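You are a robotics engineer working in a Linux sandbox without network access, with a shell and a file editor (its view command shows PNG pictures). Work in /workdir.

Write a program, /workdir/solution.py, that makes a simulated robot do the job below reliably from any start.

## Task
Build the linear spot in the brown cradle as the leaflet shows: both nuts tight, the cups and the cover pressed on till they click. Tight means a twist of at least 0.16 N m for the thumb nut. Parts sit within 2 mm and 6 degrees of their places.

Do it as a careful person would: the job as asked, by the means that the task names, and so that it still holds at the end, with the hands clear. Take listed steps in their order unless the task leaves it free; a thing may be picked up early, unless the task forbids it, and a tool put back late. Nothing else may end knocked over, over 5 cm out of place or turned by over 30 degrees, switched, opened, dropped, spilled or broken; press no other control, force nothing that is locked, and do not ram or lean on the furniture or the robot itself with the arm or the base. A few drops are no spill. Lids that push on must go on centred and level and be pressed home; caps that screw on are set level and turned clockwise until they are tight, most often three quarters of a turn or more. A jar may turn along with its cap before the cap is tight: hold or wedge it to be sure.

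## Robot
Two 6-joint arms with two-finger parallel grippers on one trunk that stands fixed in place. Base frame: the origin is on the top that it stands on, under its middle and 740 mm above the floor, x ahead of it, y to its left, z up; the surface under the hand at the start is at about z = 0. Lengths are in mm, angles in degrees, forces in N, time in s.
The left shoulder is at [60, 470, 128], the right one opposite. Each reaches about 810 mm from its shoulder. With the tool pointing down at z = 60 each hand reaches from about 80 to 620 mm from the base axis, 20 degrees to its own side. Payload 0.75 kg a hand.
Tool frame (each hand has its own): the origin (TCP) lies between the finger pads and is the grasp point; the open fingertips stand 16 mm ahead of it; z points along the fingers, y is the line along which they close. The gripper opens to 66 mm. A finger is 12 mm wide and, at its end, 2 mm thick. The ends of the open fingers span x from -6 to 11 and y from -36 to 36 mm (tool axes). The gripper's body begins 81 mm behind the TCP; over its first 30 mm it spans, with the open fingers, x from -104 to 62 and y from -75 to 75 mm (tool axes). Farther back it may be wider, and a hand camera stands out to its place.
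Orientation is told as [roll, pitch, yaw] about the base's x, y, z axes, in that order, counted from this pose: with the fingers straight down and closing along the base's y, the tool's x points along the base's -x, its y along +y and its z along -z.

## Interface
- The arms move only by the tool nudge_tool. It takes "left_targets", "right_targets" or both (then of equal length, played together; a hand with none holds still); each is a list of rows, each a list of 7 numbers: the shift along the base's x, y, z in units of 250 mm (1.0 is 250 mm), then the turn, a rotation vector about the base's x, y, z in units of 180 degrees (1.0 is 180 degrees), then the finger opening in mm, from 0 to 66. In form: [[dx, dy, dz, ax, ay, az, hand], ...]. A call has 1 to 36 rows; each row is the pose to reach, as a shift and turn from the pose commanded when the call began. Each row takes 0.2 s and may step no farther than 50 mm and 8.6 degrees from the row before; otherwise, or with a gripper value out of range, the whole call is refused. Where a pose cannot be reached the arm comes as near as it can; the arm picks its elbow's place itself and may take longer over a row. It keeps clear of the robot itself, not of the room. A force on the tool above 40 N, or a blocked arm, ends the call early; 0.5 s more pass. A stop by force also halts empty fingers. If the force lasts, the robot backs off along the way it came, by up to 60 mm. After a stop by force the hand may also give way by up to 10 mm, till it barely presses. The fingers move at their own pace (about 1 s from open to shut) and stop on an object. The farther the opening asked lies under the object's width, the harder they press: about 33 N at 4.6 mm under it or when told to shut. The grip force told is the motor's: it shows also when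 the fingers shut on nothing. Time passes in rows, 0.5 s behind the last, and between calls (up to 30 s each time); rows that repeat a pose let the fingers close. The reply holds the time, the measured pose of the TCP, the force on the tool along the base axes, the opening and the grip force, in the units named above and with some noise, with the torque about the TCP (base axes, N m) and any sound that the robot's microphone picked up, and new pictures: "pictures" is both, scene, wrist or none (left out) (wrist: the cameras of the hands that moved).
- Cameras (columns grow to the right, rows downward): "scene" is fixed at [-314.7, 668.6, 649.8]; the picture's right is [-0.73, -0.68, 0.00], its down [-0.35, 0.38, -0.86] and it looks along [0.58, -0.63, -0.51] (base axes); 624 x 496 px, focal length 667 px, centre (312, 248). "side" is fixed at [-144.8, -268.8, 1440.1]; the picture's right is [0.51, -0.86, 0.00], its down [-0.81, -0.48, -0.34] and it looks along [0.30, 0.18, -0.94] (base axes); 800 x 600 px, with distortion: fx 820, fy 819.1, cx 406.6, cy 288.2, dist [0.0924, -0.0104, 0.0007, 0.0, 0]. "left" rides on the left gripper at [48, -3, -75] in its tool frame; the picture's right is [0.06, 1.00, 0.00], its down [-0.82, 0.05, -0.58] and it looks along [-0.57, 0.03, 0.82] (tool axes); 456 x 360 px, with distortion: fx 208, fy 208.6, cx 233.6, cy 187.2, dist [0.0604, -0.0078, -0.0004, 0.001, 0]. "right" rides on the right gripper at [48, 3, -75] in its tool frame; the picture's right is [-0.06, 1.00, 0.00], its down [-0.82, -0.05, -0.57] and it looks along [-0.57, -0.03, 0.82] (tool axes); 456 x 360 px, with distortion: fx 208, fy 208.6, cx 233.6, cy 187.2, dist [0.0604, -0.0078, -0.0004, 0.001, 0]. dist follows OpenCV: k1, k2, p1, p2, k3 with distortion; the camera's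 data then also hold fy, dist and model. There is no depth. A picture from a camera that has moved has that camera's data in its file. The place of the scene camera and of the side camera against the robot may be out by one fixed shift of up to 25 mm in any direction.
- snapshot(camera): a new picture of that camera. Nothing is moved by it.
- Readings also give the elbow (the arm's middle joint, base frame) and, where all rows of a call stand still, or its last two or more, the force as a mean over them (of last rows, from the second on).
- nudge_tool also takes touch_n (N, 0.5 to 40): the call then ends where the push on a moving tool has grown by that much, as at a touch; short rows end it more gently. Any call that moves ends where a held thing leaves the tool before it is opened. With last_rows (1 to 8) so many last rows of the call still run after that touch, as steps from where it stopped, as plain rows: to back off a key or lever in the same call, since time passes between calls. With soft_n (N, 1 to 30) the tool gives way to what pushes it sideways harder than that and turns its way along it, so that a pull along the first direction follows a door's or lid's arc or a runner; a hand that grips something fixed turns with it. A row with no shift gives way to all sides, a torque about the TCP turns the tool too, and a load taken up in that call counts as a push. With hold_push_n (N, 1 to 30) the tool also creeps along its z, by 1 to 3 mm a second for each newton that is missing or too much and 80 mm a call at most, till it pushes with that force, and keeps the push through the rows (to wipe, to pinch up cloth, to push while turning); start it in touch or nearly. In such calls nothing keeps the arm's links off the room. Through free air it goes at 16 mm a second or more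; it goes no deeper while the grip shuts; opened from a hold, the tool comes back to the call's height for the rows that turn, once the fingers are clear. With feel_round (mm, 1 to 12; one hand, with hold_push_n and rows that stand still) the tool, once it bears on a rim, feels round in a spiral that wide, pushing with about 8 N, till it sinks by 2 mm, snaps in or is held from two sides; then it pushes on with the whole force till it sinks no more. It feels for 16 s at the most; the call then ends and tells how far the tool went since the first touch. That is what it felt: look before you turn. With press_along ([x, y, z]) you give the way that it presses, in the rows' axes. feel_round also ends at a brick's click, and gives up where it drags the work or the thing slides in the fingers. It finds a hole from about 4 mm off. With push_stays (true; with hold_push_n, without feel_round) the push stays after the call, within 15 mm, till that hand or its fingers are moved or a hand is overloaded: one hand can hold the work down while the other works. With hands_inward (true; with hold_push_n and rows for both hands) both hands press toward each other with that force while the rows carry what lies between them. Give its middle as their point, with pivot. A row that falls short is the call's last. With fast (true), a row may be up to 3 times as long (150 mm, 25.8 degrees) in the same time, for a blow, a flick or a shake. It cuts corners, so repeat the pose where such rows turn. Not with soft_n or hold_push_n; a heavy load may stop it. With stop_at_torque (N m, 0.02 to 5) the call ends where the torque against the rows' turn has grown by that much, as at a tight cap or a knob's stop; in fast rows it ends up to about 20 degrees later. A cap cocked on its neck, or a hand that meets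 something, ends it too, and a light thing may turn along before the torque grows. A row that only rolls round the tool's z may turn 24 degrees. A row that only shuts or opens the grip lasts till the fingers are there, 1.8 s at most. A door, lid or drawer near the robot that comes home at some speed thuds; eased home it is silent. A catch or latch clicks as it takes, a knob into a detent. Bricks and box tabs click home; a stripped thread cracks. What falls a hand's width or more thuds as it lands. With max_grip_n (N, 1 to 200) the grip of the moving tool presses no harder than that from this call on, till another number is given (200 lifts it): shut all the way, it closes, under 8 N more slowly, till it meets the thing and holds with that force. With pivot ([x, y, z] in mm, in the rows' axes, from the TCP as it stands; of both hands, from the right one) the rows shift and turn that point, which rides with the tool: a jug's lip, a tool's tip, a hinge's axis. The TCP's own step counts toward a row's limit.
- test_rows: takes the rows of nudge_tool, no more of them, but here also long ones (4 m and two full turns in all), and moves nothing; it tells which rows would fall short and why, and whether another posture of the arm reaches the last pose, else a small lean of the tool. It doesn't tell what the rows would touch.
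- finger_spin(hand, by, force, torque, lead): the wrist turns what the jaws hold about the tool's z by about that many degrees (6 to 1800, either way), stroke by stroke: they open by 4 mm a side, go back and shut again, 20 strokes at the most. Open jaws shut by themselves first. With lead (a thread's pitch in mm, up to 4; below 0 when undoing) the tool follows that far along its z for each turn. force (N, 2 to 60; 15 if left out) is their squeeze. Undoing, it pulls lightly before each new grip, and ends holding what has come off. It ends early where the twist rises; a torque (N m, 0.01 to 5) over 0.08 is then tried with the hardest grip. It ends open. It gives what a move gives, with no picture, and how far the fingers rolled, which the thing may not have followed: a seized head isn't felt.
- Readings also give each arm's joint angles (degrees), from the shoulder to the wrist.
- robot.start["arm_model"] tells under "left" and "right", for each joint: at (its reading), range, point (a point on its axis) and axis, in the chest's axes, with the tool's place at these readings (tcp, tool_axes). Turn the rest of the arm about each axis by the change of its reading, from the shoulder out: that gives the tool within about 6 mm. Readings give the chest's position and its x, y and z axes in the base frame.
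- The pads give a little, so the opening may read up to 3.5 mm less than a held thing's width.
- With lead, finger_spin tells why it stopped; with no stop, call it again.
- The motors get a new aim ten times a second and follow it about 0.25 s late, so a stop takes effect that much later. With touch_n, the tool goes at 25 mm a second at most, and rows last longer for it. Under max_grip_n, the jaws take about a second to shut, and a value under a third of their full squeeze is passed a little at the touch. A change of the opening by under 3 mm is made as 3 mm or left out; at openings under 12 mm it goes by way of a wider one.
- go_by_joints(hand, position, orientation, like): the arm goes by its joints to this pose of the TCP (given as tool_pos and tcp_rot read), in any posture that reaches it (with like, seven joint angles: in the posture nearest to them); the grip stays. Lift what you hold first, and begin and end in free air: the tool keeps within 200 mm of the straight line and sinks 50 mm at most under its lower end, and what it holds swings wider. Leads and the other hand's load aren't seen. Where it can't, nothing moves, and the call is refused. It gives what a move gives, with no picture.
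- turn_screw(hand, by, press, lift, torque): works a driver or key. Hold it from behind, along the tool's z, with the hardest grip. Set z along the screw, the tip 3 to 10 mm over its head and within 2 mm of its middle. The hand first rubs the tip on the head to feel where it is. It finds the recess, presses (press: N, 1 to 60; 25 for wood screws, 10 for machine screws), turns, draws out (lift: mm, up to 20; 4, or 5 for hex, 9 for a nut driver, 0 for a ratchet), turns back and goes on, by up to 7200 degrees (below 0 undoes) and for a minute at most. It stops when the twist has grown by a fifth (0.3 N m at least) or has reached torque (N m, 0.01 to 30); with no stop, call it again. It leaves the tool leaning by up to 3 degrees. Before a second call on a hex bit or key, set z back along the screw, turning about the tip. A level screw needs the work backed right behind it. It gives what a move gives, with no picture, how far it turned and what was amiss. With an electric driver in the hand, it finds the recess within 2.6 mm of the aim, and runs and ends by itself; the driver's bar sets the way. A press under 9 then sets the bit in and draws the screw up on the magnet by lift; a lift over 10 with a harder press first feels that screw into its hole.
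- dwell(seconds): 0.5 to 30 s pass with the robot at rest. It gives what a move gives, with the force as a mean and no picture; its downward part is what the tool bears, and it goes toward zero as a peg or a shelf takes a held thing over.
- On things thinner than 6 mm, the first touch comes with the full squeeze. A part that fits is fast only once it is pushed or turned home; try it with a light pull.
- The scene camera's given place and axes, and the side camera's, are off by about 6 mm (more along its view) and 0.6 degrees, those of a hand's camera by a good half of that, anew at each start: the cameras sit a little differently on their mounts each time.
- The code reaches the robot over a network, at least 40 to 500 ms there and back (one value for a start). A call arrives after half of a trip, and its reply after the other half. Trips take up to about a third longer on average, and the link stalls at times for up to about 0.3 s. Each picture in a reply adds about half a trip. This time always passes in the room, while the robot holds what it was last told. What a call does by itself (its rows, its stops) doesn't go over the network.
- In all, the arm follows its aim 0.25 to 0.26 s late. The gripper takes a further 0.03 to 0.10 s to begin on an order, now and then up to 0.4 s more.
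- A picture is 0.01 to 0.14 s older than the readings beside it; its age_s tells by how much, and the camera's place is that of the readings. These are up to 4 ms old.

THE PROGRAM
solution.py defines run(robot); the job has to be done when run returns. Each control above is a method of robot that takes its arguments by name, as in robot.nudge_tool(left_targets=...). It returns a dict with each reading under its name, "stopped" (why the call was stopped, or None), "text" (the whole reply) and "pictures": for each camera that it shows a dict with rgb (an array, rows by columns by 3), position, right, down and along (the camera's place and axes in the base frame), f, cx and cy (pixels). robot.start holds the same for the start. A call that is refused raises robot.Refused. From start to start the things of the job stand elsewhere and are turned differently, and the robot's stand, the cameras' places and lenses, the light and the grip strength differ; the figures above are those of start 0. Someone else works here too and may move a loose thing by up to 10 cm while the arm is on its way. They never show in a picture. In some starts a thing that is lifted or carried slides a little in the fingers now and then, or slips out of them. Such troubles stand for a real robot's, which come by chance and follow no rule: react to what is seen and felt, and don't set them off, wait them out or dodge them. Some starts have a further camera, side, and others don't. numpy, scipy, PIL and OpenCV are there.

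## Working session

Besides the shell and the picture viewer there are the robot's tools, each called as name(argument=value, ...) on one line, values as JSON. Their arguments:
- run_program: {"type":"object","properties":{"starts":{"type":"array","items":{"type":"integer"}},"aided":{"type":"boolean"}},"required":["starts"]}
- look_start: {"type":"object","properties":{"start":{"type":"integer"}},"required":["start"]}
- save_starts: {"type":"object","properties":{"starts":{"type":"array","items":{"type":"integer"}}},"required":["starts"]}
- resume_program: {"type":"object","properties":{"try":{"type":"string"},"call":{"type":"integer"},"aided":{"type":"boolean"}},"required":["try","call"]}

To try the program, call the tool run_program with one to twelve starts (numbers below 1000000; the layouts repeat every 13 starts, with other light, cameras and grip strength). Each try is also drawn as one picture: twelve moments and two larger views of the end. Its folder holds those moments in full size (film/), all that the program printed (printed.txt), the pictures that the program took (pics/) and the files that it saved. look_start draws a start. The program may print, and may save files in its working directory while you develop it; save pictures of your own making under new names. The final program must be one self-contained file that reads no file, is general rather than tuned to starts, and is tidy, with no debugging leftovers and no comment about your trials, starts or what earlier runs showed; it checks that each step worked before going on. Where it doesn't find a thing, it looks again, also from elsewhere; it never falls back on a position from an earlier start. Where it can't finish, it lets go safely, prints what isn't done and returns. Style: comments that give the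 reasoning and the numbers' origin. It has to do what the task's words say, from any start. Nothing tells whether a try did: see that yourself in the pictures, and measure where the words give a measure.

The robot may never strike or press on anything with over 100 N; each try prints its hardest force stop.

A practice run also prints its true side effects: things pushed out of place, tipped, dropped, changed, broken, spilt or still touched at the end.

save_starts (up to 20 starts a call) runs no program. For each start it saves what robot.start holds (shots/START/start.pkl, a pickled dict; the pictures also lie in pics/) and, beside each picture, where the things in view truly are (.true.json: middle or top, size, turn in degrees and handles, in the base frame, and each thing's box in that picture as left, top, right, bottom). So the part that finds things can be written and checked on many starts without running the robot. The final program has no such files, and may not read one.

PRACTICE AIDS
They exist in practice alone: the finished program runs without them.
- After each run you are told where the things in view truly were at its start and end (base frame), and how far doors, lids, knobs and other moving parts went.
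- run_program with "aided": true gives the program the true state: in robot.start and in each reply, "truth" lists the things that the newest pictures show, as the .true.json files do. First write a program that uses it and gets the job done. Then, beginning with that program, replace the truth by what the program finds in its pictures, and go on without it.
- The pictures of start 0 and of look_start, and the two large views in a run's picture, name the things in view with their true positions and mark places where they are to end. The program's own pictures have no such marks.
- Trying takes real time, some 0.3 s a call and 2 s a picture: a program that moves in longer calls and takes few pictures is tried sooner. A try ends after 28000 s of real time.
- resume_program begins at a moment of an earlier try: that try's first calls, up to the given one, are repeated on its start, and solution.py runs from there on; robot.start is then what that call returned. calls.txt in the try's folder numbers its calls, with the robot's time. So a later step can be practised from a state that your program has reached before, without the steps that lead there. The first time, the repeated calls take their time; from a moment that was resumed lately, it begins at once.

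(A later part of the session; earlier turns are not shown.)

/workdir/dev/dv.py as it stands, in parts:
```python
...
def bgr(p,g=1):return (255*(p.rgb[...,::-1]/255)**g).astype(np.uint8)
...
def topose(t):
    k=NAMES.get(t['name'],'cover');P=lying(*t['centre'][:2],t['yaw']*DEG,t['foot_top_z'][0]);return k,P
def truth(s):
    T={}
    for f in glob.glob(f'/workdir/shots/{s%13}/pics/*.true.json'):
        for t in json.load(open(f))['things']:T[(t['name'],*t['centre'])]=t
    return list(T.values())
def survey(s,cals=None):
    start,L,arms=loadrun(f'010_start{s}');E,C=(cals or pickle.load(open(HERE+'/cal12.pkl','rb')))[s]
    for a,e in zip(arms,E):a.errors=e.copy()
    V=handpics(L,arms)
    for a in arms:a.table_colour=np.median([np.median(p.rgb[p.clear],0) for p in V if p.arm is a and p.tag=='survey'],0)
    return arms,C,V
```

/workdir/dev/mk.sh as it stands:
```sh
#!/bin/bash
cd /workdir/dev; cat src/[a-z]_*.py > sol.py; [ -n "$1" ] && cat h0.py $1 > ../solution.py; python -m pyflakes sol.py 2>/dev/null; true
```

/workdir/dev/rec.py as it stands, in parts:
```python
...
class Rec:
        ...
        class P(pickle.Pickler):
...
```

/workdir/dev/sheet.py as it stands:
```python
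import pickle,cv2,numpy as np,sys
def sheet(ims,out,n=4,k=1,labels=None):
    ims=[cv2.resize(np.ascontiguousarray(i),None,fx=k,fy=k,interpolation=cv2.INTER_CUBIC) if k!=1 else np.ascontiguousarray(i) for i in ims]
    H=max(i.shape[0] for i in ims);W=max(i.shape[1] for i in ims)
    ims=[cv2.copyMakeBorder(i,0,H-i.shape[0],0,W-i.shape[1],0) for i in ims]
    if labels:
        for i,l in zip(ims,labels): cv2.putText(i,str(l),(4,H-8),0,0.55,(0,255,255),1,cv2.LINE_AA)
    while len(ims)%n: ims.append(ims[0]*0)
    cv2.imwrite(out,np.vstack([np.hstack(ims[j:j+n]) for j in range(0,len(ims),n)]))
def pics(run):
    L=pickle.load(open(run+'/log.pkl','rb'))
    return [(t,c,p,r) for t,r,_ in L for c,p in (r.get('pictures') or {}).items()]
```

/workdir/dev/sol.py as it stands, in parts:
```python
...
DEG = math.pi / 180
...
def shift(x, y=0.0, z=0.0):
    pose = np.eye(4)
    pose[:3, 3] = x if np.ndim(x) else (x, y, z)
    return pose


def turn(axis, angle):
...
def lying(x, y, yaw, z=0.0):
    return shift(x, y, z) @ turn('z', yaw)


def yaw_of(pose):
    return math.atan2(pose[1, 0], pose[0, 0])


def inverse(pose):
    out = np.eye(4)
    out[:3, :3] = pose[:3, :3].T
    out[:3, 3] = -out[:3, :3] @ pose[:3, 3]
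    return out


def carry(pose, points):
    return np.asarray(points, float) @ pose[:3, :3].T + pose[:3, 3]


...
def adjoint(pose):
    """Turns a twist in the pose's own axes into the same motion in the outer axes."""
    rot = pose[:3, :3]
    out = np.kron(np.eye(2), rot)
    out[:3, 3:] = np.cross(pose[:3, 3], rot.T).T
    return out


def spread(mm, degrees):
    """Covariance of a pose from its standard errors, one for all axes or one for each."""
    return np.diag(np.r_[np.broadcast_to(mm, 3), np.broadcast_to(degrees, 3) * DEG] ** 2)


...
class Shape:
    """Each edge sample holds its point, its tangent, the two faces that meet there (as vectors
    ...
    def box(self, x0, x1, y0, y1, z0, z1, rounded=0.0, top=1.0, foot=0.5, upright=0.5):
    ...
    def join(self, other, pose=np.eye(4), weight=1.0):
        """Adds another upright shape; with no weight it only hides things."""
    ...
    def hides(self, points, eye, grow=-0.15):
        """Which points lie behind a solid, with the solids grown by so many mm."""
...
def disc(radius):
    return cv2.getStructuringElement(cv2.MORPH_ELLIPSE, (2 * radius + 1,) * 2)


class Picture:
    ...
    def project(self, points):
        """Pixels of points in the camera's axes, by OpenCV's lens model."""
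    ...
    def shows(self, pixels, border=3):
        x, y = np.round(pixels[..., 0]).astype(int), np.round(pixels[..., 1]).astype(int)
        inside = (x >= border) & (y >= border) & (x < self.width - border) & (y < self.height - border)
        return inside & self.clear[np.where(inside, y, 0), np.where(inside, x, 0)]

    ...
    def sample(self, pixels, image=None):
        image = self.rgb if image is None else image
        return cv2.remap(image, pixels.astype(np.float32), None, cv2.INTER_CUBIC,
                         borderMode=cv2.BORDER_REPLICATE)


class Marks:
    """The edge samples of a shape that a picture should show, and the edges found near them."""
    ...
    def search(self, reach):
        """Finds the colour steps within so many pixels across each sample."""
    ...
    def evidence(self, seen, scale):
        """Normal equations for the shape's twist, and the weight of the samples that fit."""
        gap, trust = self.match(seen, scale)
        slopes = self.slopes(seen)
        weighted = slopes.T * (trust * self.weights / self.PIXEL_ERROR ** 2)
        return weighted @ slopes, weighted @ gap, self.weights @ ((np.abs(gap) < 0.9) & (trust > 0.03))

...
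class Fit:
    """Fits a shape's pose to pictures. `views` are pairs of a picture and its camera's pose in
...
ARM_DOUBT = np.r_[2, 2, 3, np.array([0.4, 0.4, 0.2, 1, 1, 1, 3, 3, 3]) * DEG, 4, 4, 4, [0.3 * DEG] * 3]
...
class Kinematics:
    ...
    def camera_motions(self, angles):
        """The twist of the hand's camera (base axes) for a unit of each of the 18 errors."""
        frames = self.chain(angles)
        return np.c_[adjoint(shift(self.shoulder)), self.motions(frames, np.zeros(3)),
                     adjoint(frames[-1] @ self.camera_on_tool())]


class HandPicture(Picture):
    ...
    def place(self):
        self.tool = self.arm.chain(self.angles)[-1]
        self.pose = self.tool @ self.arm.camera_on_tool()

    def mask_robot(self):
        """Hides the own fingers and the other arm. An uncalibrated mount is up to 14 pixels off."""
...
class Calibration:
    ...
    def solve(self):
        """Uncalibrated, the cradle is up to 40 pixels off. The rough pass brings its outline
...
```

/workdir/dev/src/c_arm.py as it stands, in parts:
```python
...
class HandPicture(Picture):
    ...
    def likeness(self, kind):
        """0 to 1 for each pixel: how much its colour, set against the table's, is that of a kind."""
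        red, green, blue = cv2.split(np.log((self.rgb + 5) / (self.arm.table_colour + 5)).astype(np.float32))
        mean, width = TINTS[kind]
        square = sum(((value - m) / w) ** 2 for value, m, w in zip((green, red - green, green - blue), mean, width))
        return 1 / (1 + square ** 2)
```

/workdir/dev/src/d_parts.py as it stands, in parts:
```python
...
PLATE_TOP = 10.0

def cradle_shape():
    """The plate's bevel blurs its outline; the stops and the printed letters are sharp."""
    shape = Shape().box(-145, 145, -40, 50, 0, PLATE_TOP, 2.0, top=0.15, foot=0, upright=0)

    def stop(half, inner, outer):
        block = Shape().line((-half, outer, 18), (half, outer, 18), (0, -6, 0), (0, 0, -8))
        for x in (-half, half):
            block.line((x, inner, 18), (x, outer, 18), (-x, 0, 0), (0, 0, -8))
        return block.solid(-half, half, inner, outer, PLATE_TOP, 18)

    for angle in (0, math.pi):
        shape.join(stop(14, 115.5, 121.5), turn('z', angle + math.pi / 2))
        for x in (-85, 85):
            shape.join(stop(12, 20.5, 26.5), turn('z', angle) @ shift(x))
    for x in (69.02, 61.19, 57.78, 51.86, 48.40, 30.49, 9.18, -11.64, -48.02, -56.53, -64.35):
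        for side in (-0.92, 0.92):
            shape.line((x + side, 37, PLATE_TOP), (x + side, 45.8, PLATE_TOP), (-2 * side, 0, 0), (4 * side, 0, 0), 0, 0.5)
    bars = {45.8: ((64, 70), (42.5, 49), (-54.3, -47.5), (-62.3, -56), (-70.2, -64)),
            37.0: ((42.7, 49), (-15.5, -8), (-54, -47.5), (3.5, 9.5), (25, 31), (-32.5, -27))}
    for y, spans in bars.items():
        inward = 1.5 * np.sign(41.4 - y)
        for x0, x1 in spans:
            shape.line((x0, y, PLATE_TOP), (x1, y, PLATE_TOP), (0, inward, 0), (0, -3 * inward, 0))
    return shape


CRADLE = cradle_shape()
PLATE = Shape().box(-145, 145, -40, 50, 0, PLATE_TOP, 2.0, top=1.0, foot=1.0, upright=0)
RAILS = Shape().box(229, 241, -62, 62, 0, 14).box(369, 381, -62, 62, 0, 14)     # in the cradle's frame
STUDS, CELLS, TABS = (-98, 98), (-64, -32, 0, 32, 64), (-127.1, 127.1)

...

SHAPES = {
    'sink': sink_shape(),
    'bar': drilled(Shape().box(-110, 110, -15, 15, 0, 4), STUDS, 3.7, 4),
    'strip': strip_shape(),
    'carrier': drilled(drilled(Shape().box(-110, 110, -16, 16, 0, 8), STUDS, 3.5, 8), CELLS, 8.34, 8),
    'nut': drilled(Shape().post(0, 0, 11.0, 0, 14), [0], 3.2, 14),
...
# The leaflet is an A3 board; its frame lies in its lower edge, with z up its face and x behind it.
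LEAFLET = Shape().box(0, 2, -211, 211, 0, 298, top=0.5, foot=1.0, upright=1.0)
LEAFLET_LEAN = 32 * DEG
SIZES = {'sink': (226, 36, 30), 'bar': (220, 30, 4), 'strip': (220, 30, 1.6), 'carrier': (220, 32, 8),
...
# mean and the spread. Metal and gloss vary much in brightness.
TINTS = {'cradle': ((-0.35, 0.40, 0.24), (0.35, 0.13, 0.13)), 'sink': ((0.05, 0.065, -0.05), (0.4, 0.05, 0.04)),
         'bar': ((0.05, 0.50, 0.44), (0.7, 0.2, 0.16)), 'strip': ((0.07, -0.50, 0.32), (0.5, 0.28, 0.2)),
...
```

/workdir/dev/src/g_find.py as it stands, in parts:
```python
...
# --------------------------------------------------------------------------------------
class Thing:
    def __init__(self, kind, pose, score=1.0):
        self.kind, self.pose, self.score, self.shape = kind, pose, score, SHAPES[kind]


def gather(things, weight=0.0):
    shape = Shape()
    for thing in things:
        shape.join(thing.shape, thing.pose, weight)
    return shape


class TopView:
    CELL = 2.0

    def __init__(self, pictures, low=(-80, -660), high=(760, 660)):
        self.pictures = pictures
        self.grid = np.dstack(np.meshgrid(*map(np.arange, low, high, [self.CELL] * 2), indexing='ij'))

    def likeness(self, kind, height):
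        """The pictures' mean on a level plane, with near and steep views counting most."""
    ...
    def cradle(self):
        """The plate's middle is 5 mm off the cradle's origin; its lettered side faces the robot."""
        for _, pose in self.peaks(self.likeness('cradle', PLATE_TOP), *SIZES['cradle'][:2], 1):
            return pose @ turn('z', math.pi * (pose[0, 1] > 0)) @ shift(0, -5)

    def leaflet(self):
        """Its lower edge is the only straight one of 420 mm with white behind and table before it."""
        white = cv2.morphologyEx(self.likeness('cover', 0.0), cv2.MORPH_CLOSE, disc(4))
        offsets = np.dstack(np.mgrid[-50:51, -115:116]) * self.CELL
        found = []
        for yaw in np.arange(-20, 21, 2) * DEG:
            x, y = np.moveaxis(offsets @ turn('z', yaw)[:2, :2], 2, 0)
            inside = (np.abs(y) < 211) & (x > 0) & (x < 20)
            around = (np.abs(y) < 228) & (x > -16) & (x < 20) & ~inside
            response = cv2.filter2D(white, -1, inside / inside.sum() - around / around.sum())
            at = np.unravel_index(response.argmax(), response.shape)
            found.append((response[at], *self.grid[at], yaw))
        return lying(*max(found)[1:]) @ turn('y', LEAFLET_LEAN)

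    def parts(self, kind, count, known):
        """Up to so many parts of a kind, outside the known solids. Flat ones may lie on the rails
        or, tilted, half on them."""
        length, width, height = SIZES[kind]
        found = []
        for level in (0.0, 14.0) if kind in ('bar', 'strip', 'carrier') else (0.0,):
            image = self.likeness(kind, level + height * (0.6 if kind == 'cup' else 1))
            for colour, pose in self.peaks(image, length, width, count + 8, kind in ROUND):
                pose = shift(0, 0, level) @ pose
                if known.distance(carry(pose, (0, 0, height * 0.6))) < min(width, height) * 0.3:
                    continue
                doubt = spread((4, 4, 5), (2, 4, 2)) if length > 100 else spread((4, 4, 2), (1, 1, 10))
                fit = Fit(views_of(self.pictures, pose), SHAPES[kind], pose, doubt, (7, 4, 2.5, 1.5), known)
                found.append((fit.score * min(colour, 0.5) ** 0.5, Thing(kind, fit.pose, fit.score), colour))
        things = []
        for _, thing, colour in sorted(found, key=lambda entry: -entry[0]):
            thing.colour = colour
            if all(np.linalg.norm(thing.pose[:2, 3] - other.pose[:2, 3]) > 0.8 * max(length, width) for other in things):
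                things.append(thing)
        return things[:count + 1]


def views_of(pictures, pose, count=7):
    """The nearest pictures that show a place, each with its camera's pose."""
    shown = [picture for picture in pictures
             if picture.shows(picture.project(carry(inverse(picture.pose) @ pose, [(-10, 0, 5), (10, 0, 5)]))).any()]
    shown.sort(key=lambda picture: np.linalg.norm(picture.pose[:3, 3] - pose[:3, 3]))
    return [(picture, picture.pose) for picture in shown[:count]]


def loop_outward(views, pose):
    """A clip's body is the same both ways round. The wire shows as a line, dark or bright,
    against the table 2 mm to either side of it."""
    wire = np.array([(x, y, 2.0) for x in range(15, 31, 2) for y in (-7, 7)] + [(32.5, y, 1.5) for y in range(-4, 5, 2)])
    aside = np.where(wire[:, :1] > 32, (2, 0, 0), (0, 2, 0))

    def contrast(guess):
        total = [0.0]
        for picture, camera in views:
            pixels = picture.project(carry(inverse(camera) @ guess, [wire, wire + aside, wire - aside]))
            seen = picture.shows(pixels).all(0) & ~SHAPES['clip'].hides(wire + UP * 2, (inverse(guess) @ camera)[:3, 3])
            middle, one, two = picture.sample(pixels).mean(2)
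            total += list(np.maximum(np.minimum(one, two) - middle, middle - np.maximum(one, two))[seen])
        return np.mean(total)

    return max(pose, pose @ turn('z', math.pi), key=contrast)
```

View /workdir/dev/v/a.png

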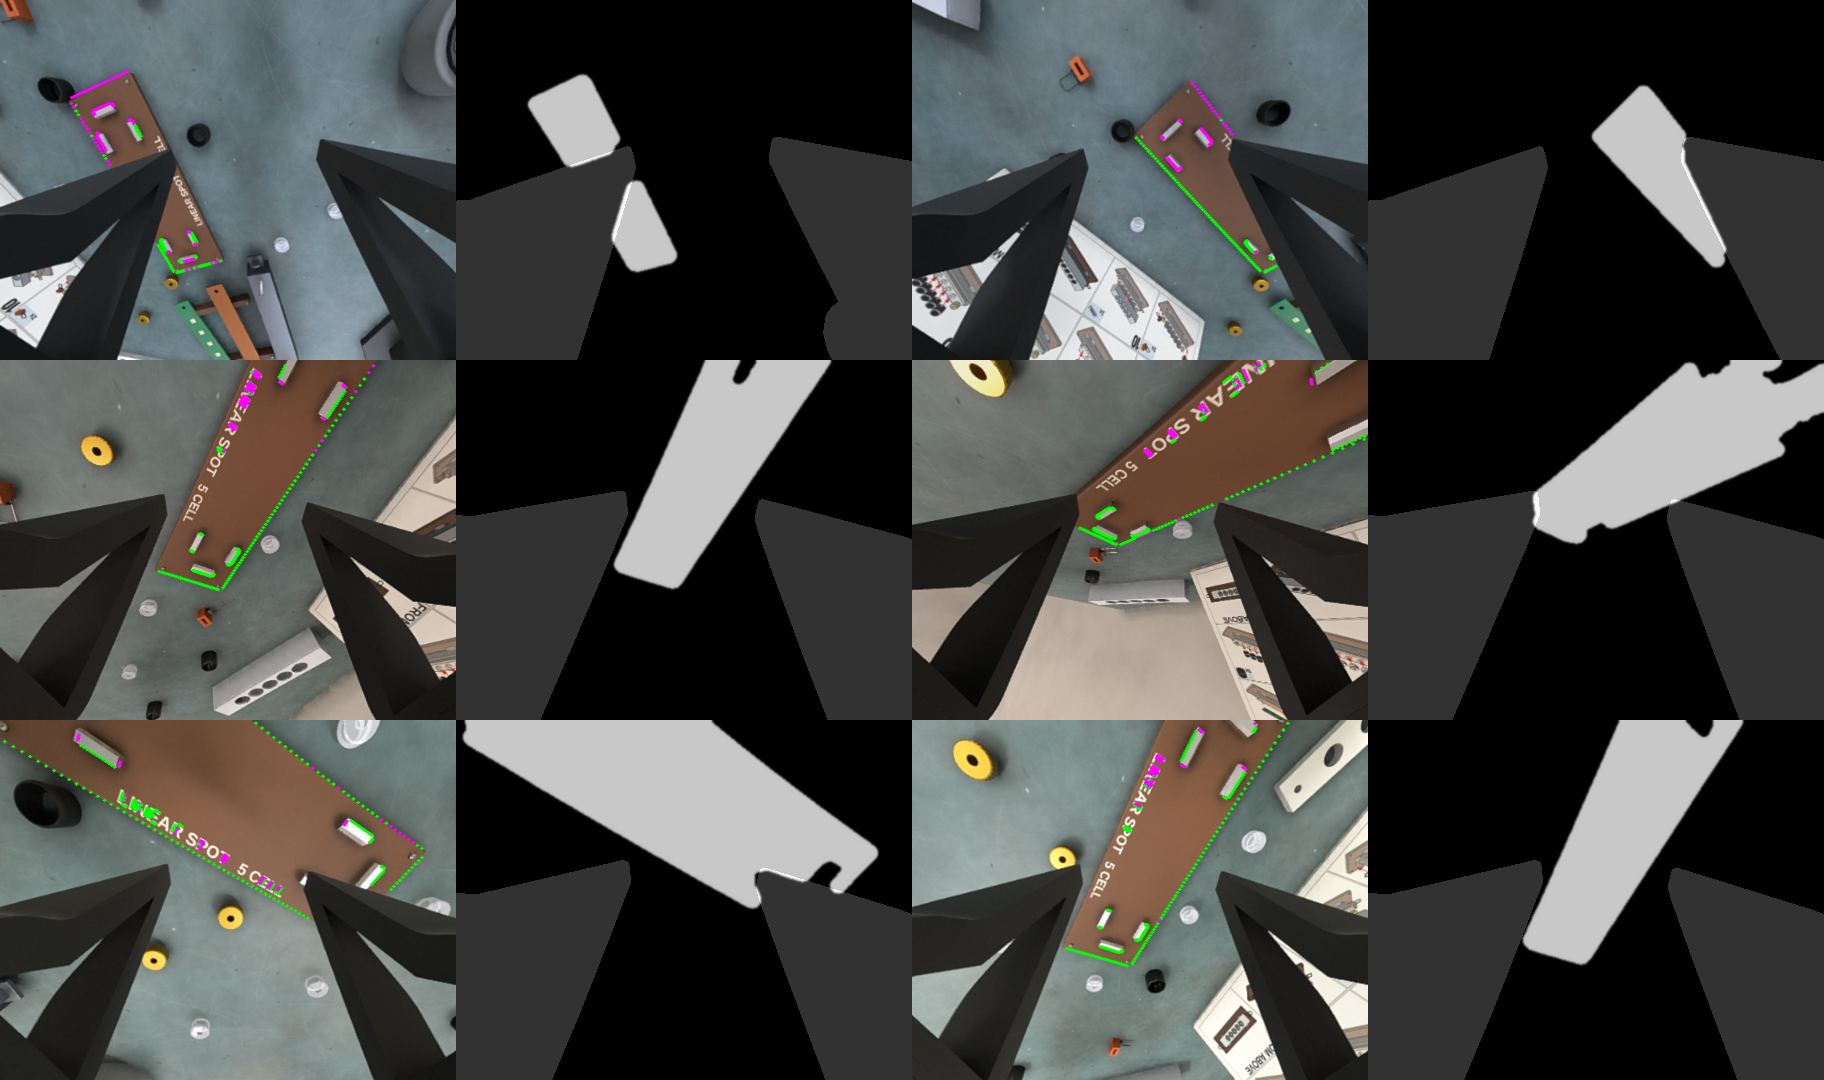

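```bash
cd /workdir/dev; python - <<'E'
p='src/d_parts.py';s=open(p).read()
s=s.replace('''def cradle_shape():
    """The plate's bevel blurs its outline; the stops and the printed letters are sharp."""
    shape = Shape().box(-145, 145, -40, 50, 0, PLATE_TOP, 2.0, top=0.15, foot=0, upright=0)
''','''def plate_shape(top, foot):
    return Shape().box(-145, 145, -40, 50, 0, PLATE_TOP, 2.0, top=top, foot=foot, upright=0)


def with_stops(shape):''')
s=s.replace('''            shape.join(stop(12, 20.5, 26.5), turn('z', angle) @ shift(x))
''','''            shape.join(stop(12, 20.5, 26.5), turn('z', angle) @ shift(x))
    return shape


def with_letters(shape):
    """The straight strokes of the print on the plate."""
''')
s=s.replace('''CRADLE = cradle_shape()
PLATE = Shape().box(-145, 145, -40, 50, 0, PLATE_TOP, 2.0, top=1.0, foot=1.0, upright=0)
''','')
s=s.replace("SHAPES = {\n","SHAPES = {\n    'cradle': with_letters(with_stops(plate_shape(0.15, 0))),      # the bevel blurs the outline\n    'rails': Shape().box(229, 241, -62, 62, 0, 14).box(369, 381, -62, 62, 0, 14),    # in the cradle's frame\n    'leaflet': Shape().box(0, 2, -211, 211, 0, 298, top=0.5, foot=1.0, upright=1.0),\n")
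s=s.replace("RAILS = Shape().box(229, 241, -62, 62, 0, 14).box(369, 381, -62, 62, 0, 14)     # in the cradle's frame\n","")
s=s.replace("LEAFLET = Shape().box(0, 2, -211, 211, 0, 298, top=0.5, foot=1.0, upright=1.0)\n","")
s=s.replace("def with_stops(shape):\n    def stop","def with_stops(shape):\n    def stop")
s+='''

class Thing:
    def __init__(self, kind, pose, score=1.0):
        self.kind, self.pose, self.score, self.shape = kind, pose, score, SHAPES[kind]


def gather(things, weight=0.0):
    shape = Shape()
    for thing in things:
        shape.join(thing.shape, thing.pose, weight)
    return shape
'''
open(p,'w').write(s)
p='src/g_find.py';s=open(p).read();a=s.index('class Thing');b=s.index('class TopView');open(p,'w').write(s[:a]+s[b:])
E
cat > src/e_calib.py <<'E'


# --------------------------------------------------------------------------------------
# Calibration: the cradle and the parts lie level on the table, so pictures of them from many
# postures give both their places and each arm's errors.
# --------------------------------------------------------------------------------------
def plate_only(picture, cradle):
    """The picture reduced to the wooden patches on the plate's expected place, without stops,
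    letters and thin rails."""
    patch = (cv2.GaussianBlur(picture.likeness('cradle'), (0, 0), 1.0) > 0.3).astype(np.uint8)
    outlines = cv2.findContours(cv2.morphologyEx(patch, cv2.MORPH_CLOSE, disc(4)),
                                cv2.RETR_EXTERNAL, cv2.CHAIN_APPROX_SIMPLE)[0]
    cv2.drawContours(patch, outlines, -1, 1, -1)
    labels = cv2.connectedComponents(cv2.morphologyEx(patch, cv2.MORPH_OPEN, disc(8)))[1]
    plate = [(x, y, PLATE_TOP) for x in range(-120, 121, 10) for y in (-20, 5, 30)]
    pixels = picture.project(carry(inverse(picture.pose) @ cradle.pose, plate))
    column, row = np.round(pixels[picture.shows(pixels)]).astype(int).T
    votes = np.bincount(labels[row, column], minlength=2)[1:]
    patch = np.isin(labels, 1 + np.nonzero(votes > 2)[0]).astype(np.float32)
    plain = copy.copy(picture)
    plain.rgb = np.dstack([cv2.GaussianBlur(patch, (0, 0), 1.0) * 200] * 3)
    return plain


def calibrate(arms, pictures, cradle):
    """Uncalibrated, the cradle is up to 40 pixels off. Its patch, then its outline and stops, bring
    it within the 3 pixels in which no stroke of the print is mistaken for its neighbour."""
    for reaches in ((50, 30, 20, 10), (15, 8, 5)):
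        adjust(arms, [(plate_only(picture, cradle), cradle, plate_shape(1, 1)) for picture in pictures], reaches)
        for picture in pictures:
            picture.place()
            picture.mask_robot()
    adjust(arms, [(picture, cradle, with_stops(plate_shape(1, 0))) for picture in pictures], (9, 6, 4, 2.5))
    return adjust(arms, [(picture, cradle, cradle.shape) for picture in pictures], (2.5, 1.5, 1.5))


def adjust(arms, sightings, reaches):
    """Gauss-Newton on the arms' errors and on each thing's x, y and yaw. A sighting is a picture,
    a thing and the shape to look for. Gives the share of the edges that were found."""
    things = list(dict.fromkeys(thing for _, thing, _ in sightings))
    pictures = dict.fromkeys(picture for picture, _, _ in sightings)
    weak = np.r_[ARM_DOUBT, ARM_DOUBT, [100, 100, 1] * len(things)] ** -2.0
    for reach in reaches:
        marks = [(Marks(picture, inverse(picture.pose) @ thing.pose, shape), thing) for picture, thing, shape in sightings]
        marks = [(mark, thing) for mark, thing in marks if len(mark.points)]
        for mark, _ in marks:
            mark.search(reach + 1)
        for scale in np.geomspace(reach * 0.7, max(0.6, reach * 0.3), 4):
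            normal, found = np.diag(weak), 0.0
            pull = -weak * np.r_[arms[0].errors, arms[1].errors, np.zeros(3 * len(things))]
            for mark, thing in marks:
                picture, to_thing = mark.picture, adjoint(inverse(thing.pose))
                info, push, fitting = mark.evidence(inverse(picture.pose) @ thing.pose, scale)
                # A picture is no better than its pose reading, however many edges it shows.
                at_tool = to_thing @ adjoint(picture.tool)
                soften = np.linalg.inv(np.eye(6) + info @ at_tool @ spread(0.12, 0.03) @ at_tool.T)
                slopes = np.zeros((6, len(weak)))
                first = 18 * arms.index(picture.arm)
                slopes[:, first:first + 18] = -to_thing @ picture.arm.camera_motions(picture.angles)
                slopes[[0, 1, 5], 36 + 3 * things.index(thing) + np.arange(3)] = 1
                normal += slopes.T @ soften @ info @ slopes
                pull += slopes.T @ soften @ push
                found += fitting
            step = np.linalg.solve(normal, pull)
            arms[0].errors += step[:18]
            arms[1].errors += step[18:36]
            for thing, change in zip(things, step[36:].reshape(-1, 3)):
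                thing.pose = thing.pose @ lying(*change)
            for picture in pictures:
                picture.place()
    return found / max(1.0, sum(mark.weights.sum() for mark, _ in marks))
E
cat > t.py <<'E'
from dv import *
import time
out={}
for s in range(12):
    arms,C,V=survey(s,{s:([np.zeros(18)]*2,None)});t=time.time()
    C=Thing('cradle',TopView([p for p in V if p.tag=='survey']).cradle());sc=calibrate(arms,V,C)
    print(s,round(sc,2),C.pose[:2,3],round(yaw_of(C.pose)/DEG,1),round(time.time()-t,1),flush=True);out[s]=([a.errors for a in arms],C.pose)
pickle.dump(out,open('cal12.pkl','wb'))
E
OMP_NUM_THREADS=1 python t.py
cat > t2.py <<'E'
from dv import *
import time
for s in map(int,sys.argv[1:]):
    arms,C,V=survey(s);t=time.time();top=TopView(V);lf=top.leaflet()
    f=Fit([(p,p.pose) for p in V],SHAPES['leaflet'],lf,spread(5,3),(7,4,2));print('S',s,'leaflet',lf[:3,3],f.pose[:3,3],round(yaw_of(f.pose)/DEG,1),round(math.acos(f.pose[2,2])/DEG,1),round(f.score,2))
    things=[Thing('cradle',C),Thing('rails',C),Thing('leaflet',f.pose)];T=[topose(x) for x in truth(s)];line=''
    for k,n in (('strip',1),('bar',1),('carrier',1),('cover',1),('sink',1),('nut',2),('clip',2),('cup',5),('lens',5)):
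        F=top.parts(k,n,gather(things));line+=f' |{k}'
        for i,th in enumerate(F):
            if k=='clip':th.pose=loop_outward(views_of(V,th.pose),th.pose)
            c=carry(th.pose,(13.5*(k=='clip'),0,0));d=min([np.linalg.norm(c[:2]-P[:2,3]) for kk,P in T if kk==k]+[99])
            line+=(' (' if i>=n else ' ')+f'{th.score*100:.0f}/{th.colour*100:.0f}'+(f'!{d:.0f}' if d>6 and i<n and k!='cover' else '')+(f'z{th.pose[2,3]:.0f}' if abs(th.pose[2,3])>1.5 else '')
        things+=F[:n]
    print(line,round(time.time()-t),flush=True)
E
(OMP_NUM_THREADS=1 python t2.py 0 1 2 3 4 5 > o0.txt 2>&1 &) ; sleep 1; OMP_NUM_THREADS=1 python t2.py 6 7 8 9 10 11 >o5.txt 2>&1; sleep 5; cat o0.txt o5.txt
```

```text
0 0.99 [329.48 -12.63] 89.8 2.9
1 0.96 [374.67  37.04] 89.9 2.8
2 0.99 [378.57 -62.16] 89.8 2.9
3 0.99 [386.05  40.85] 90.0 2.9
4 0.99 [377.39 -60.  ] 90.1 2.9
5 0.99 [377.27 -59.63] 90.1 2.9
6 0.99 [379.36 -57.52] 90.1 2.9
7 0.98 [378.56  38.67] 90.1 2.8
8 0.99 [381.86  45.06] 90.6 2.8
9 0.99 [380.33  42.89] 90.2 2.8
10 0.99 [378.28  38.43] 89.9 2.8
11 0.98 [327.55  -8.34] 90.4 2.9
S 0 leaflet [540. -72.   0.] [537.01 -64.68   5.59] -0.2 30.0 0.9
 |strip 99/68z14 |bar 98/80 |carrier 99/60 (87/45z4 |cover 99/46 (43/34z-9 |sink 90/79 |nut 88/72 86/73 (48/58z4 |clip 90/67 80/64!27 (31/41z-6 |cup 99/58 95/64 92/54!99 91/55 90/52 (51/34 |lens 97/79 94/78!99 94/80 93/81 92/81 (14/50z-4 22
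S 1 leaflet [572.   8.   0.] [568.62   8.01   3.91] 4.2 30.2 0.89
 |strip 80/79!6z13 |bar 90/67z14 |carrier 90/73z-2 (81/50z6 |cover 76/53 (22/31z2 |sink 78/63!6 |nut 82/70 75/70!6z-2 |clip 92/73!7 91/50!99z2 (81/66 |cup 96/54!6z-2 89/66!6 89/56!7 86/61!6 74/58!6 (32/48 |lens 93/79!99 92/74!99 92/79!7 91/76!6z-2 90/75 21
S 2 leaflet [580.  30.   0.] [575.75  31.71   4.92] 1.1 30.4 0.95
 |strip 97/83 |bar 93/51z14 |carrier 99/78 (83/48z7 |cover 98/58 (50/38z2 |sink 90/68 |nut 91/65 90/76 |clip 95/63!23 |cup 99/57 98/62 97/57!99 96/64 94/55 (62/42z-5 |lens 94/83 93/82 93/78!99 89/84 88/79 22
S 3 leaflet [548. 114.   0.] [545.67 115.5    3.58] 9.4 30.3 0.82
 |strip 94/62z14 |bar 88/69z14 |carrier 91/55 (86/58z2 |cover 81/47 (23/42z-10 |sink 68/76!6z2 |nut 85/66!7 83/65!6 |clip 96/66!6 92/69!7 (50/52 |cup 98/63!99 94/67 93/66!6 86/58 86/57!6z-2 (32/46z5 |lens 93/83!6 92/83 92/83 89/85!99 100/38!99 (100/37 23
S 4 leaflet [586. -60.   0.] [580.83 -53.57   4.83] 4.7 30.7 0.88
 |strip 98/78z14 |bar 96/63z14 |carrier 97/51 (74/49z8 |cover 92/53 (23/34z-16 |sink 87/32 (20/23z-22 |nut 87/59 87/69 |clip 98/63 79/70 |cup 98/57 96/55 96/60 84/56 80/53 (31/40 |lens 95/73 94/74 94/70!99 91/78!99 73/54!99 (34/32 22
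S 5 leaflet [562.  -8.   0.] [558.89  -7.66   4.03] 1.1 30.7 0.88
 |strip 96/81z14 |bar 91/68z14 |carrier 96/62 (90/56z6 |cover 93/50 (24/46z-3 |sink 80/60 |nut 85/72 83/71 |clip 96/66 85/68 |cup 97/65!99 98/49 95/64!99 93/59 83/61 (42/42 |lens 95/77 91/78 89/77 89/79 84/84 22
S 6 leaflet [ 574. -106.    0.] [ 570.14 -106.35    4.69] -2.2 30.5 0.93
 |strip 96/82z14 |bar 92/78z13 |carrier 98/74 (90/42z8 |cover 93/58 (23/33z5 |sink 78/69 |nut 86/59 83/58 |clip 95/63 94/63!28 |cup 99/52 97/51 95/52 95/58 94/56 (56/49z-5 |lens 94/86 92/78!99 92/75 92/77 91/75!99 21
S 7 leaflet [568.  56.   0.] [563.11  58.59   4.81] -1.8 30.5 0.9
 |strip 92/69z10 |bar 90/80z14 |carrier 96/79 (55/47z-2 |cover 98/55 (46/36 |sink 83/70 |nut 87/67 85/62 |clip 92/64 78/68z-4 |cup 94/58!99 87/50!99 87/54 86/50 87/48 (41/48 |lens 93/79 92/79 90/75 88/76 84/79 (17/24 22
S 8 leaflet [580.  18.   0.] [575.83  19.02   4.46] 6.4 30.6 0.88
 |strip 94/82z15 |bar 99/53 |carrier 97/56!7 (85/50z6 |cover 90/56 (45/45z-15 |sink 90/76 |nut 86/54 83/64 |clip 100/62!8 78/71!8z-3 (43/38z-9 |cup 98/61!87 98/64!8 93/60!6 91/52!7 85/54 (46/38z-7 |lens 97/72!99 96/73!6 93/82 91/79!7 84/72 (25/28 22
S 9 leaflet [600.  76.   0.] [597.48  76.38   4.28] -0.2 30.1 0.89
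 |strip 95/60z14 |bar 93/69z14 |carrier 96/66 (91/52 |cover 90/52 (35/40z-7 |sink 91/83 |nut 86/52 79/69 |clip 98/66 98/61 (76/46 |cup 98/60 92/56 93/48 90/59 81/56!99 (58/36 |lens 97/76 94/80 92/82 90/74 83/73!97 (21/41z-5 23
S 10 leaflet [536.   0.   0.] [533.41   0.71   3.68] 5.1 30.1 0.8
 |strip 86/64z10 |bar 92/76z14 |carrier 95/62 (75/52z4 |cover 86/54 (30/43 |sink 23/32!99z2 (17/36z-31 |nut 82/71 82/68 |clip 94/68 88/75 (58/58 |cup 96/64 95/56 86/55 82/49!55 39/46!99 (42/37 |lens 91/73 89/73 88/70 88/80 87/85!99 22
S 11 leaflet [514.  12.   0.] [509.73   2.5    4.34] -3.7 32.7 0.6
 |strip 86/78z14 |bar 93/61z14 |carrier 89/72z-2 (70/40z2 |cover 83/48 (31/39z-3 |sink 84/27 (22/32z-37 |nut 92/81 74/68 (37/46 |clip 93/64 77/76z-2 |cup 91/58 88/49 87/47 82/55 80/53 (42/50 |lens 92/82 91/70 90/71!97 85/75 81/85!99 (69/30 23
```

```bash
cd /workdir/dev; cat > t.py <<'E'
from dv import *
ims=[]
def crop(p,P,r):
    c=p.project(carry(inverse(p.pose)@P,(0,0,8)));return cv2.resize(cv2.getRectSubPix(bgr(p,.8),(r,r),tuple(map(float,c))),(300,300),interpolation=cv2.INTER_CUBIC)
for s,kk in ((10,'sink'),(11,'sink'),(2,'clip')):
    arms,C,V=survey(s)
    for t in truth(s):
        k,P=topose(t)
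        if k!=kk:continue
        print(t)
        W=views_of(V,P,4 if k=='sink' else 3);ims+=[crop(p,P,260 if k=='sink' else 60) for p,_ in W]
        if k=='sink':
            top=TopView(V,P[:2,3]-150,P[:2,3]+150)
            for z in(30,10):ims.append(cv2.resize(np.dstack([top.likeness('sink',z)*255]*3).clip(0,255).astype(np.uint8)[::-1,::-1],(300,300)))
sheet(ims,'v/a.png',6,1)
E
OMP_NUM_THREADS=1 python t.py
```

```text
{'name': 'heat sink', 'centre': [208.0, 177.0, 27.0], 'size': [270.0, 36.0, 54.0], 'yaw': -78.0, 'tilt': 0, 'foot_top_z': [0.0, 54.0]}
{'name': 'heat sink', 'centre': [248.0, 353.0, 27.0], 'size': [270.0, 36.0, 54.0], 'yaw': -89.0, 'tilt': 0, 'foot_top_z': [0.0, 54.0], 'box': [313, -10, 483, 14]}
{'name': 'spring clip', 'centre': [378.0, -574.0, 8.0], 'size': [40.0, 22.0, 16.0], 'yaw': -58.0, 'tilt': 0, 'foot_top_z': [0.0, 16.0]}
{'name': 'spring clip', 'centre': [634.0, -286.0, 8.0], 'size': [40.0, 22.0, 16.0], 'yaw': -109.0, 'tilt': 0, 'foot_top_z': [0.0, 16.0]}
```

View /workdir/dev/v/a.png

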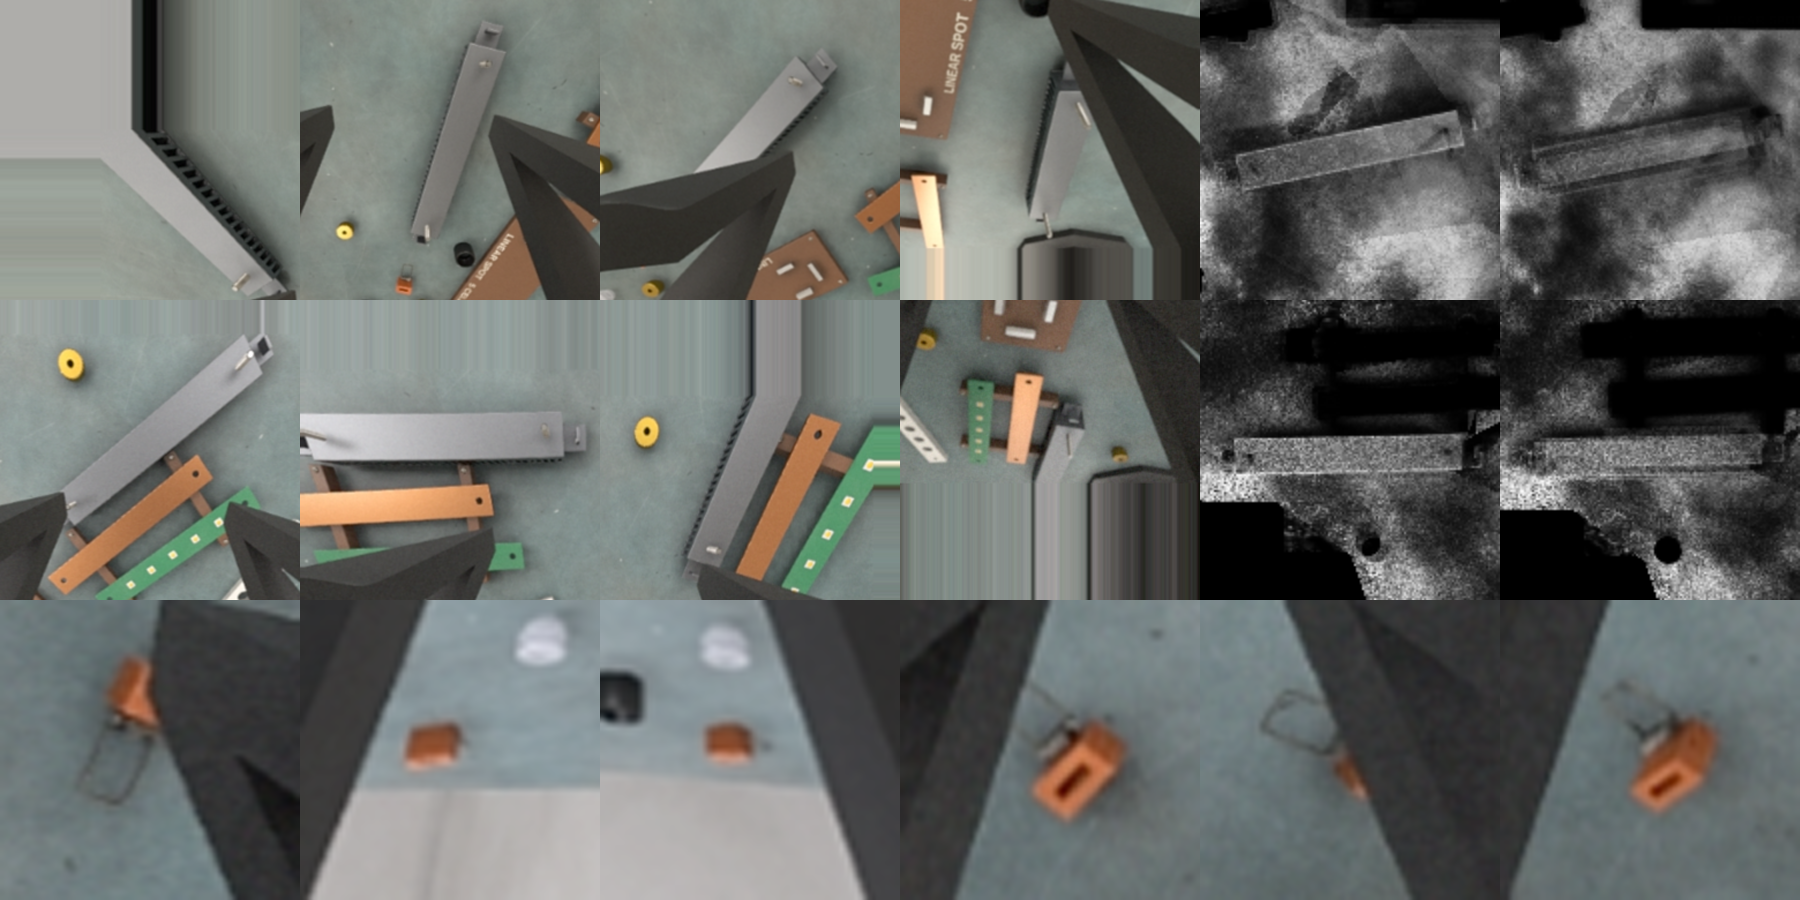

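```bash
cd /workdir/dev; python - <<'E'
p='src/d_parts.py';s=open(p).read()
s=s.replace("'sink': ((0.05, 0.065, -0.05), (0.4, 0.05, 0.04))","'sink': ((0.0, 0.11, -0.09), (0.8, 0.11, 0.075))")
s=s.replace("LEAFLET_LEAN = 32 * DEG","LEAFLET_LEAN, LEAFLET_FOOT = 30.3 * DEG, 4.4")
open(p,'w').write(s)
p='src/c_arm.py';s=open(p).read()
s=s.replace("        red, green, blue = cv2.split(np.log((self.rgb + 5)","        smooth = cv2.GaussianBlur(self.rgb, (0, 0), 0.7)\n        red, green, blue = cv2.split(np.log((smooth + 5)")
open(p,'w').write(s)
p='src/g_find.py';s=open(p).read()
s=s.replace("self.likeness('cover', 0.0)","self.likeness('cover', LEAFLET_FOOT)").replace("lying(*max(found)[1:]) @","lying(*max(found)[1:], LEAFLET_FOOT) @")
s=s.replace("                found.append((fit.score * min(colour, 0.5) ** 0.5, Thing(kind, fit.pose, fit.score), colour))","                score = fit.score * min(1.0, fit.count / 30) * min(1.0, colour / 0.4) ** 0.5\n                found.append((score, Thing(kind, fit.pose, score), colour))")
a=s.index("    wire = np.array");s=s[:a]+'''    wires = np.array([[[(x, side * y, 2.0) for x in range(14, 31, 2)] for y in np.arange(3.5, 10.6, 0.5)] for side in (1, -1)])

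    def contrast(guess):
        lines = [0.0]
        for picture, camera in views:
            for wire in wires:
                pixels = picture.project(carry(inverse(camera) @ guess, wire))
                seen = picture.shows(pixels).all(0) & ~SHAPES['clip'].hides(wire[7] + UP * 2, (inverse(guess) @ camera)[:3, 3])
                if seen.sum() > 3:
                    across = picture.sample(pixels).mean(2)[:, seen].mean(1)
                    one, middle, two = across[:-8], across[4:-4], across[8:]
                    lines.append(np.maximum(np.minimum(one, two) - middle, middle - np.maximum(one, two)).max())
        return np.mean(lines)

    return max(pose, pose @ turn('z', math.pi), key=contrast)
'''
open(p,'w').write(s)
E
python - <<'E'
s=open('/workdir/dev/t2.py').read()
s=s.replace("        things+=F[:n]\n","        things+=[x for x in F[:n] if x.score>.5]\n").replace("d>6 and","d>10 and").replace(";print('S',s,'leaflet'",";0 and print('S',s,'leaflet'").replace("/{th.colour*100:.0f}","")
s=s.replace("    print(line,","""    S=[(p,things[0],SHAPES['cradle']) for p in V]+[(p,th,th.shape) for th in things[3:] if abs(th.pose[2,3])<6 and th.kind not in('bar','strip','sink') for p,_ in views_of(V,th.pose)]
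    for th in things[3:]:
        if abs(th.pose[2,3])<6:th.pose=lying(*th.pose[:2,3],yaw_of(th.pose))
    line+=' adj %.2f'%adjust(arms,S,(4,2.5,1.5,1.5));z=[Fit(views_of(V,th.pose),th.shape,th.pose,spread(3,1),(2,1.5)).pose[2,3]-th.pose[2,3] for th in things[3:]];line+=str(np.percentile(z,[0,25,75,100]).round(1))
    pickle.dump(([a.errors for a in arms],[(th.kind,th.pose) for th in things]),open(f'inv{s}.pkl','wb'))
    print(s,line,""")
open('/workdir/dev/t2.py','w').write(s)
E
(OMP_NUM_THREADS=1 python t2.py 0 1 2 3 4 5 > o0.txt 2>&1 &) ; sleep 1; OMP_NUM_THREADS=1 python t2.py 6 7 8 9 10 11 >o5.txt 2>&1; sleep 5; cat o0.txt o5.txt
```

```text
0  |strip 99z14 |bar 98 |carrier 99 (92z5 |cover 99 (39z-9 |sink 90 |nut 88 86 (48z4 |clip 90 80 (31z-6 |cup 99 95 92!99 91 91 (48 |lens 97 94!99 94 93 92 (16z2 adj 0.94[-1.2 -0.5  0.1  0.3] 22
1  |strip 80z13 |bar 90z14 |carrier 90z-2 (82z6 |cover 76 (18 |sink 78 |nut 82 75z-2 |clip 92 81 (17z2 |cup 98z-2 89 89 86 74 (32 |lens 93!99 92!99 92 91z-2 90 adj 0.87[-1.2 -0.6  0.1  1.1] 22
2  |strip 97 |bar 93z14 |carrier 99 (85z7 |cover 98 (49z2 |sink 90 |nut 91 90 |clip 95 |cup 99 98 97!99 96 94 (62z-5 |lens 94 93 93!99 89 88 adj 0.96[-1.4 -0.4 -0.1  0.5] 22
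3  |strip 94z14 |bar 88z14 |carrier 91 (76z7 |cover 81 (49 |sink 68z2 |nut 85 83 |clip 96 92 (7 |cup 98!99 94 93 86 86z-2 (32z5 |lens 93 92 92 89!99 85z-2 (18 adj 0.93[-0.7 -0.3  0.1  0.3] 22
4  |strip 98z14 |bar 96z14 |carrier 96 (74z8 |cover 92 (22z3 |sink 87 |nut 87 87 |clip 98 79 |cup 98 96 96 84 80 (48 |lens 95 94 94!99 91!99 73!99 (30 adj 0.93[-0.6 -0.4  0.1  0.5] 22
5  |strip 96z14 |bar 91z14 |carrier 96 (89z5 |cover 93 (29z-3 |sink 80 |nut 85 83 |clip 96 85 |cup 97 97!99 95!99 93 83 (42 |lens 95 91 89 89 84 adj 0.92[-0.7 -0.4  0.3  0.8] 22
6  |strip 96z14 |bar 92z13 |carrier 98 (91z8 |cover 93 (21z5 |sink 78 |nut 86 83 |clip 95 94 |cup 99 97 95 95 94 (50 |lens 94 92!99 92 92 91!99 adj 0.94[-1.3 -0.5  0.1  0.5] 22
7  |strip 92z10 |bar 90z14 |carrier 96 (86 |cover 98 (44 |sink 83 |nut 87 85 |clip 92 78z-4 |cup 94!99 91 88!99 87 86 (44 |lens 95 92 90 88 84 (7 adj 0.94[-0.7 -0.3  0.2  0.4] 22
8  |strip 94z15 |bar 99 |carrier 96 (89z7 |cover 90 (45z-15 |sink 53!14 |nut 86 83 |clip 100 78z-3 (42z-9 |cup 98!87 98 93 93 85 (40 |lens 97!99 96 93 91 84 (21 adj 0.93[-0.9 -0.5 -0.1  0.9] 22
9  |strip 95z14 |bar 93z14 |carrier 96 (91 |cover 90 (35z-7 |sink 90 |nut 86 79 |clip 98 98 (56z12 |cup 98 93 92 90 81!99 (55 |lens 97 94 92 90 83!97 (21z-5 adj 0.93[-0.8 -0.4  0.   0.2] 23
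10  |strip 86z10 |bar 92z14 |carrier 95 (74z-4 |cover 86 (30 |sink 73 |nut 82 82 |clip 94 88 (50z2 |cup 96 95 87 82!55 32!99 (32z-5 |lens 91 89 88 88 87!99 adj 0.91[-0.8 -0.5  0.3  0.6] 21
11  |strip 86z14 |bar 93z14 |carrier 89z-2 (70 |cover 83 (31z-3 |sink 84 |nut 92 74 (36 |clip 93 77z-2 |cup 91 87 86 82 80 (44z-5 |lens 92 91 90!97 85 81!99 (26 adj 0.88[-0.8 -0.5  0.4  0.8] 23
```

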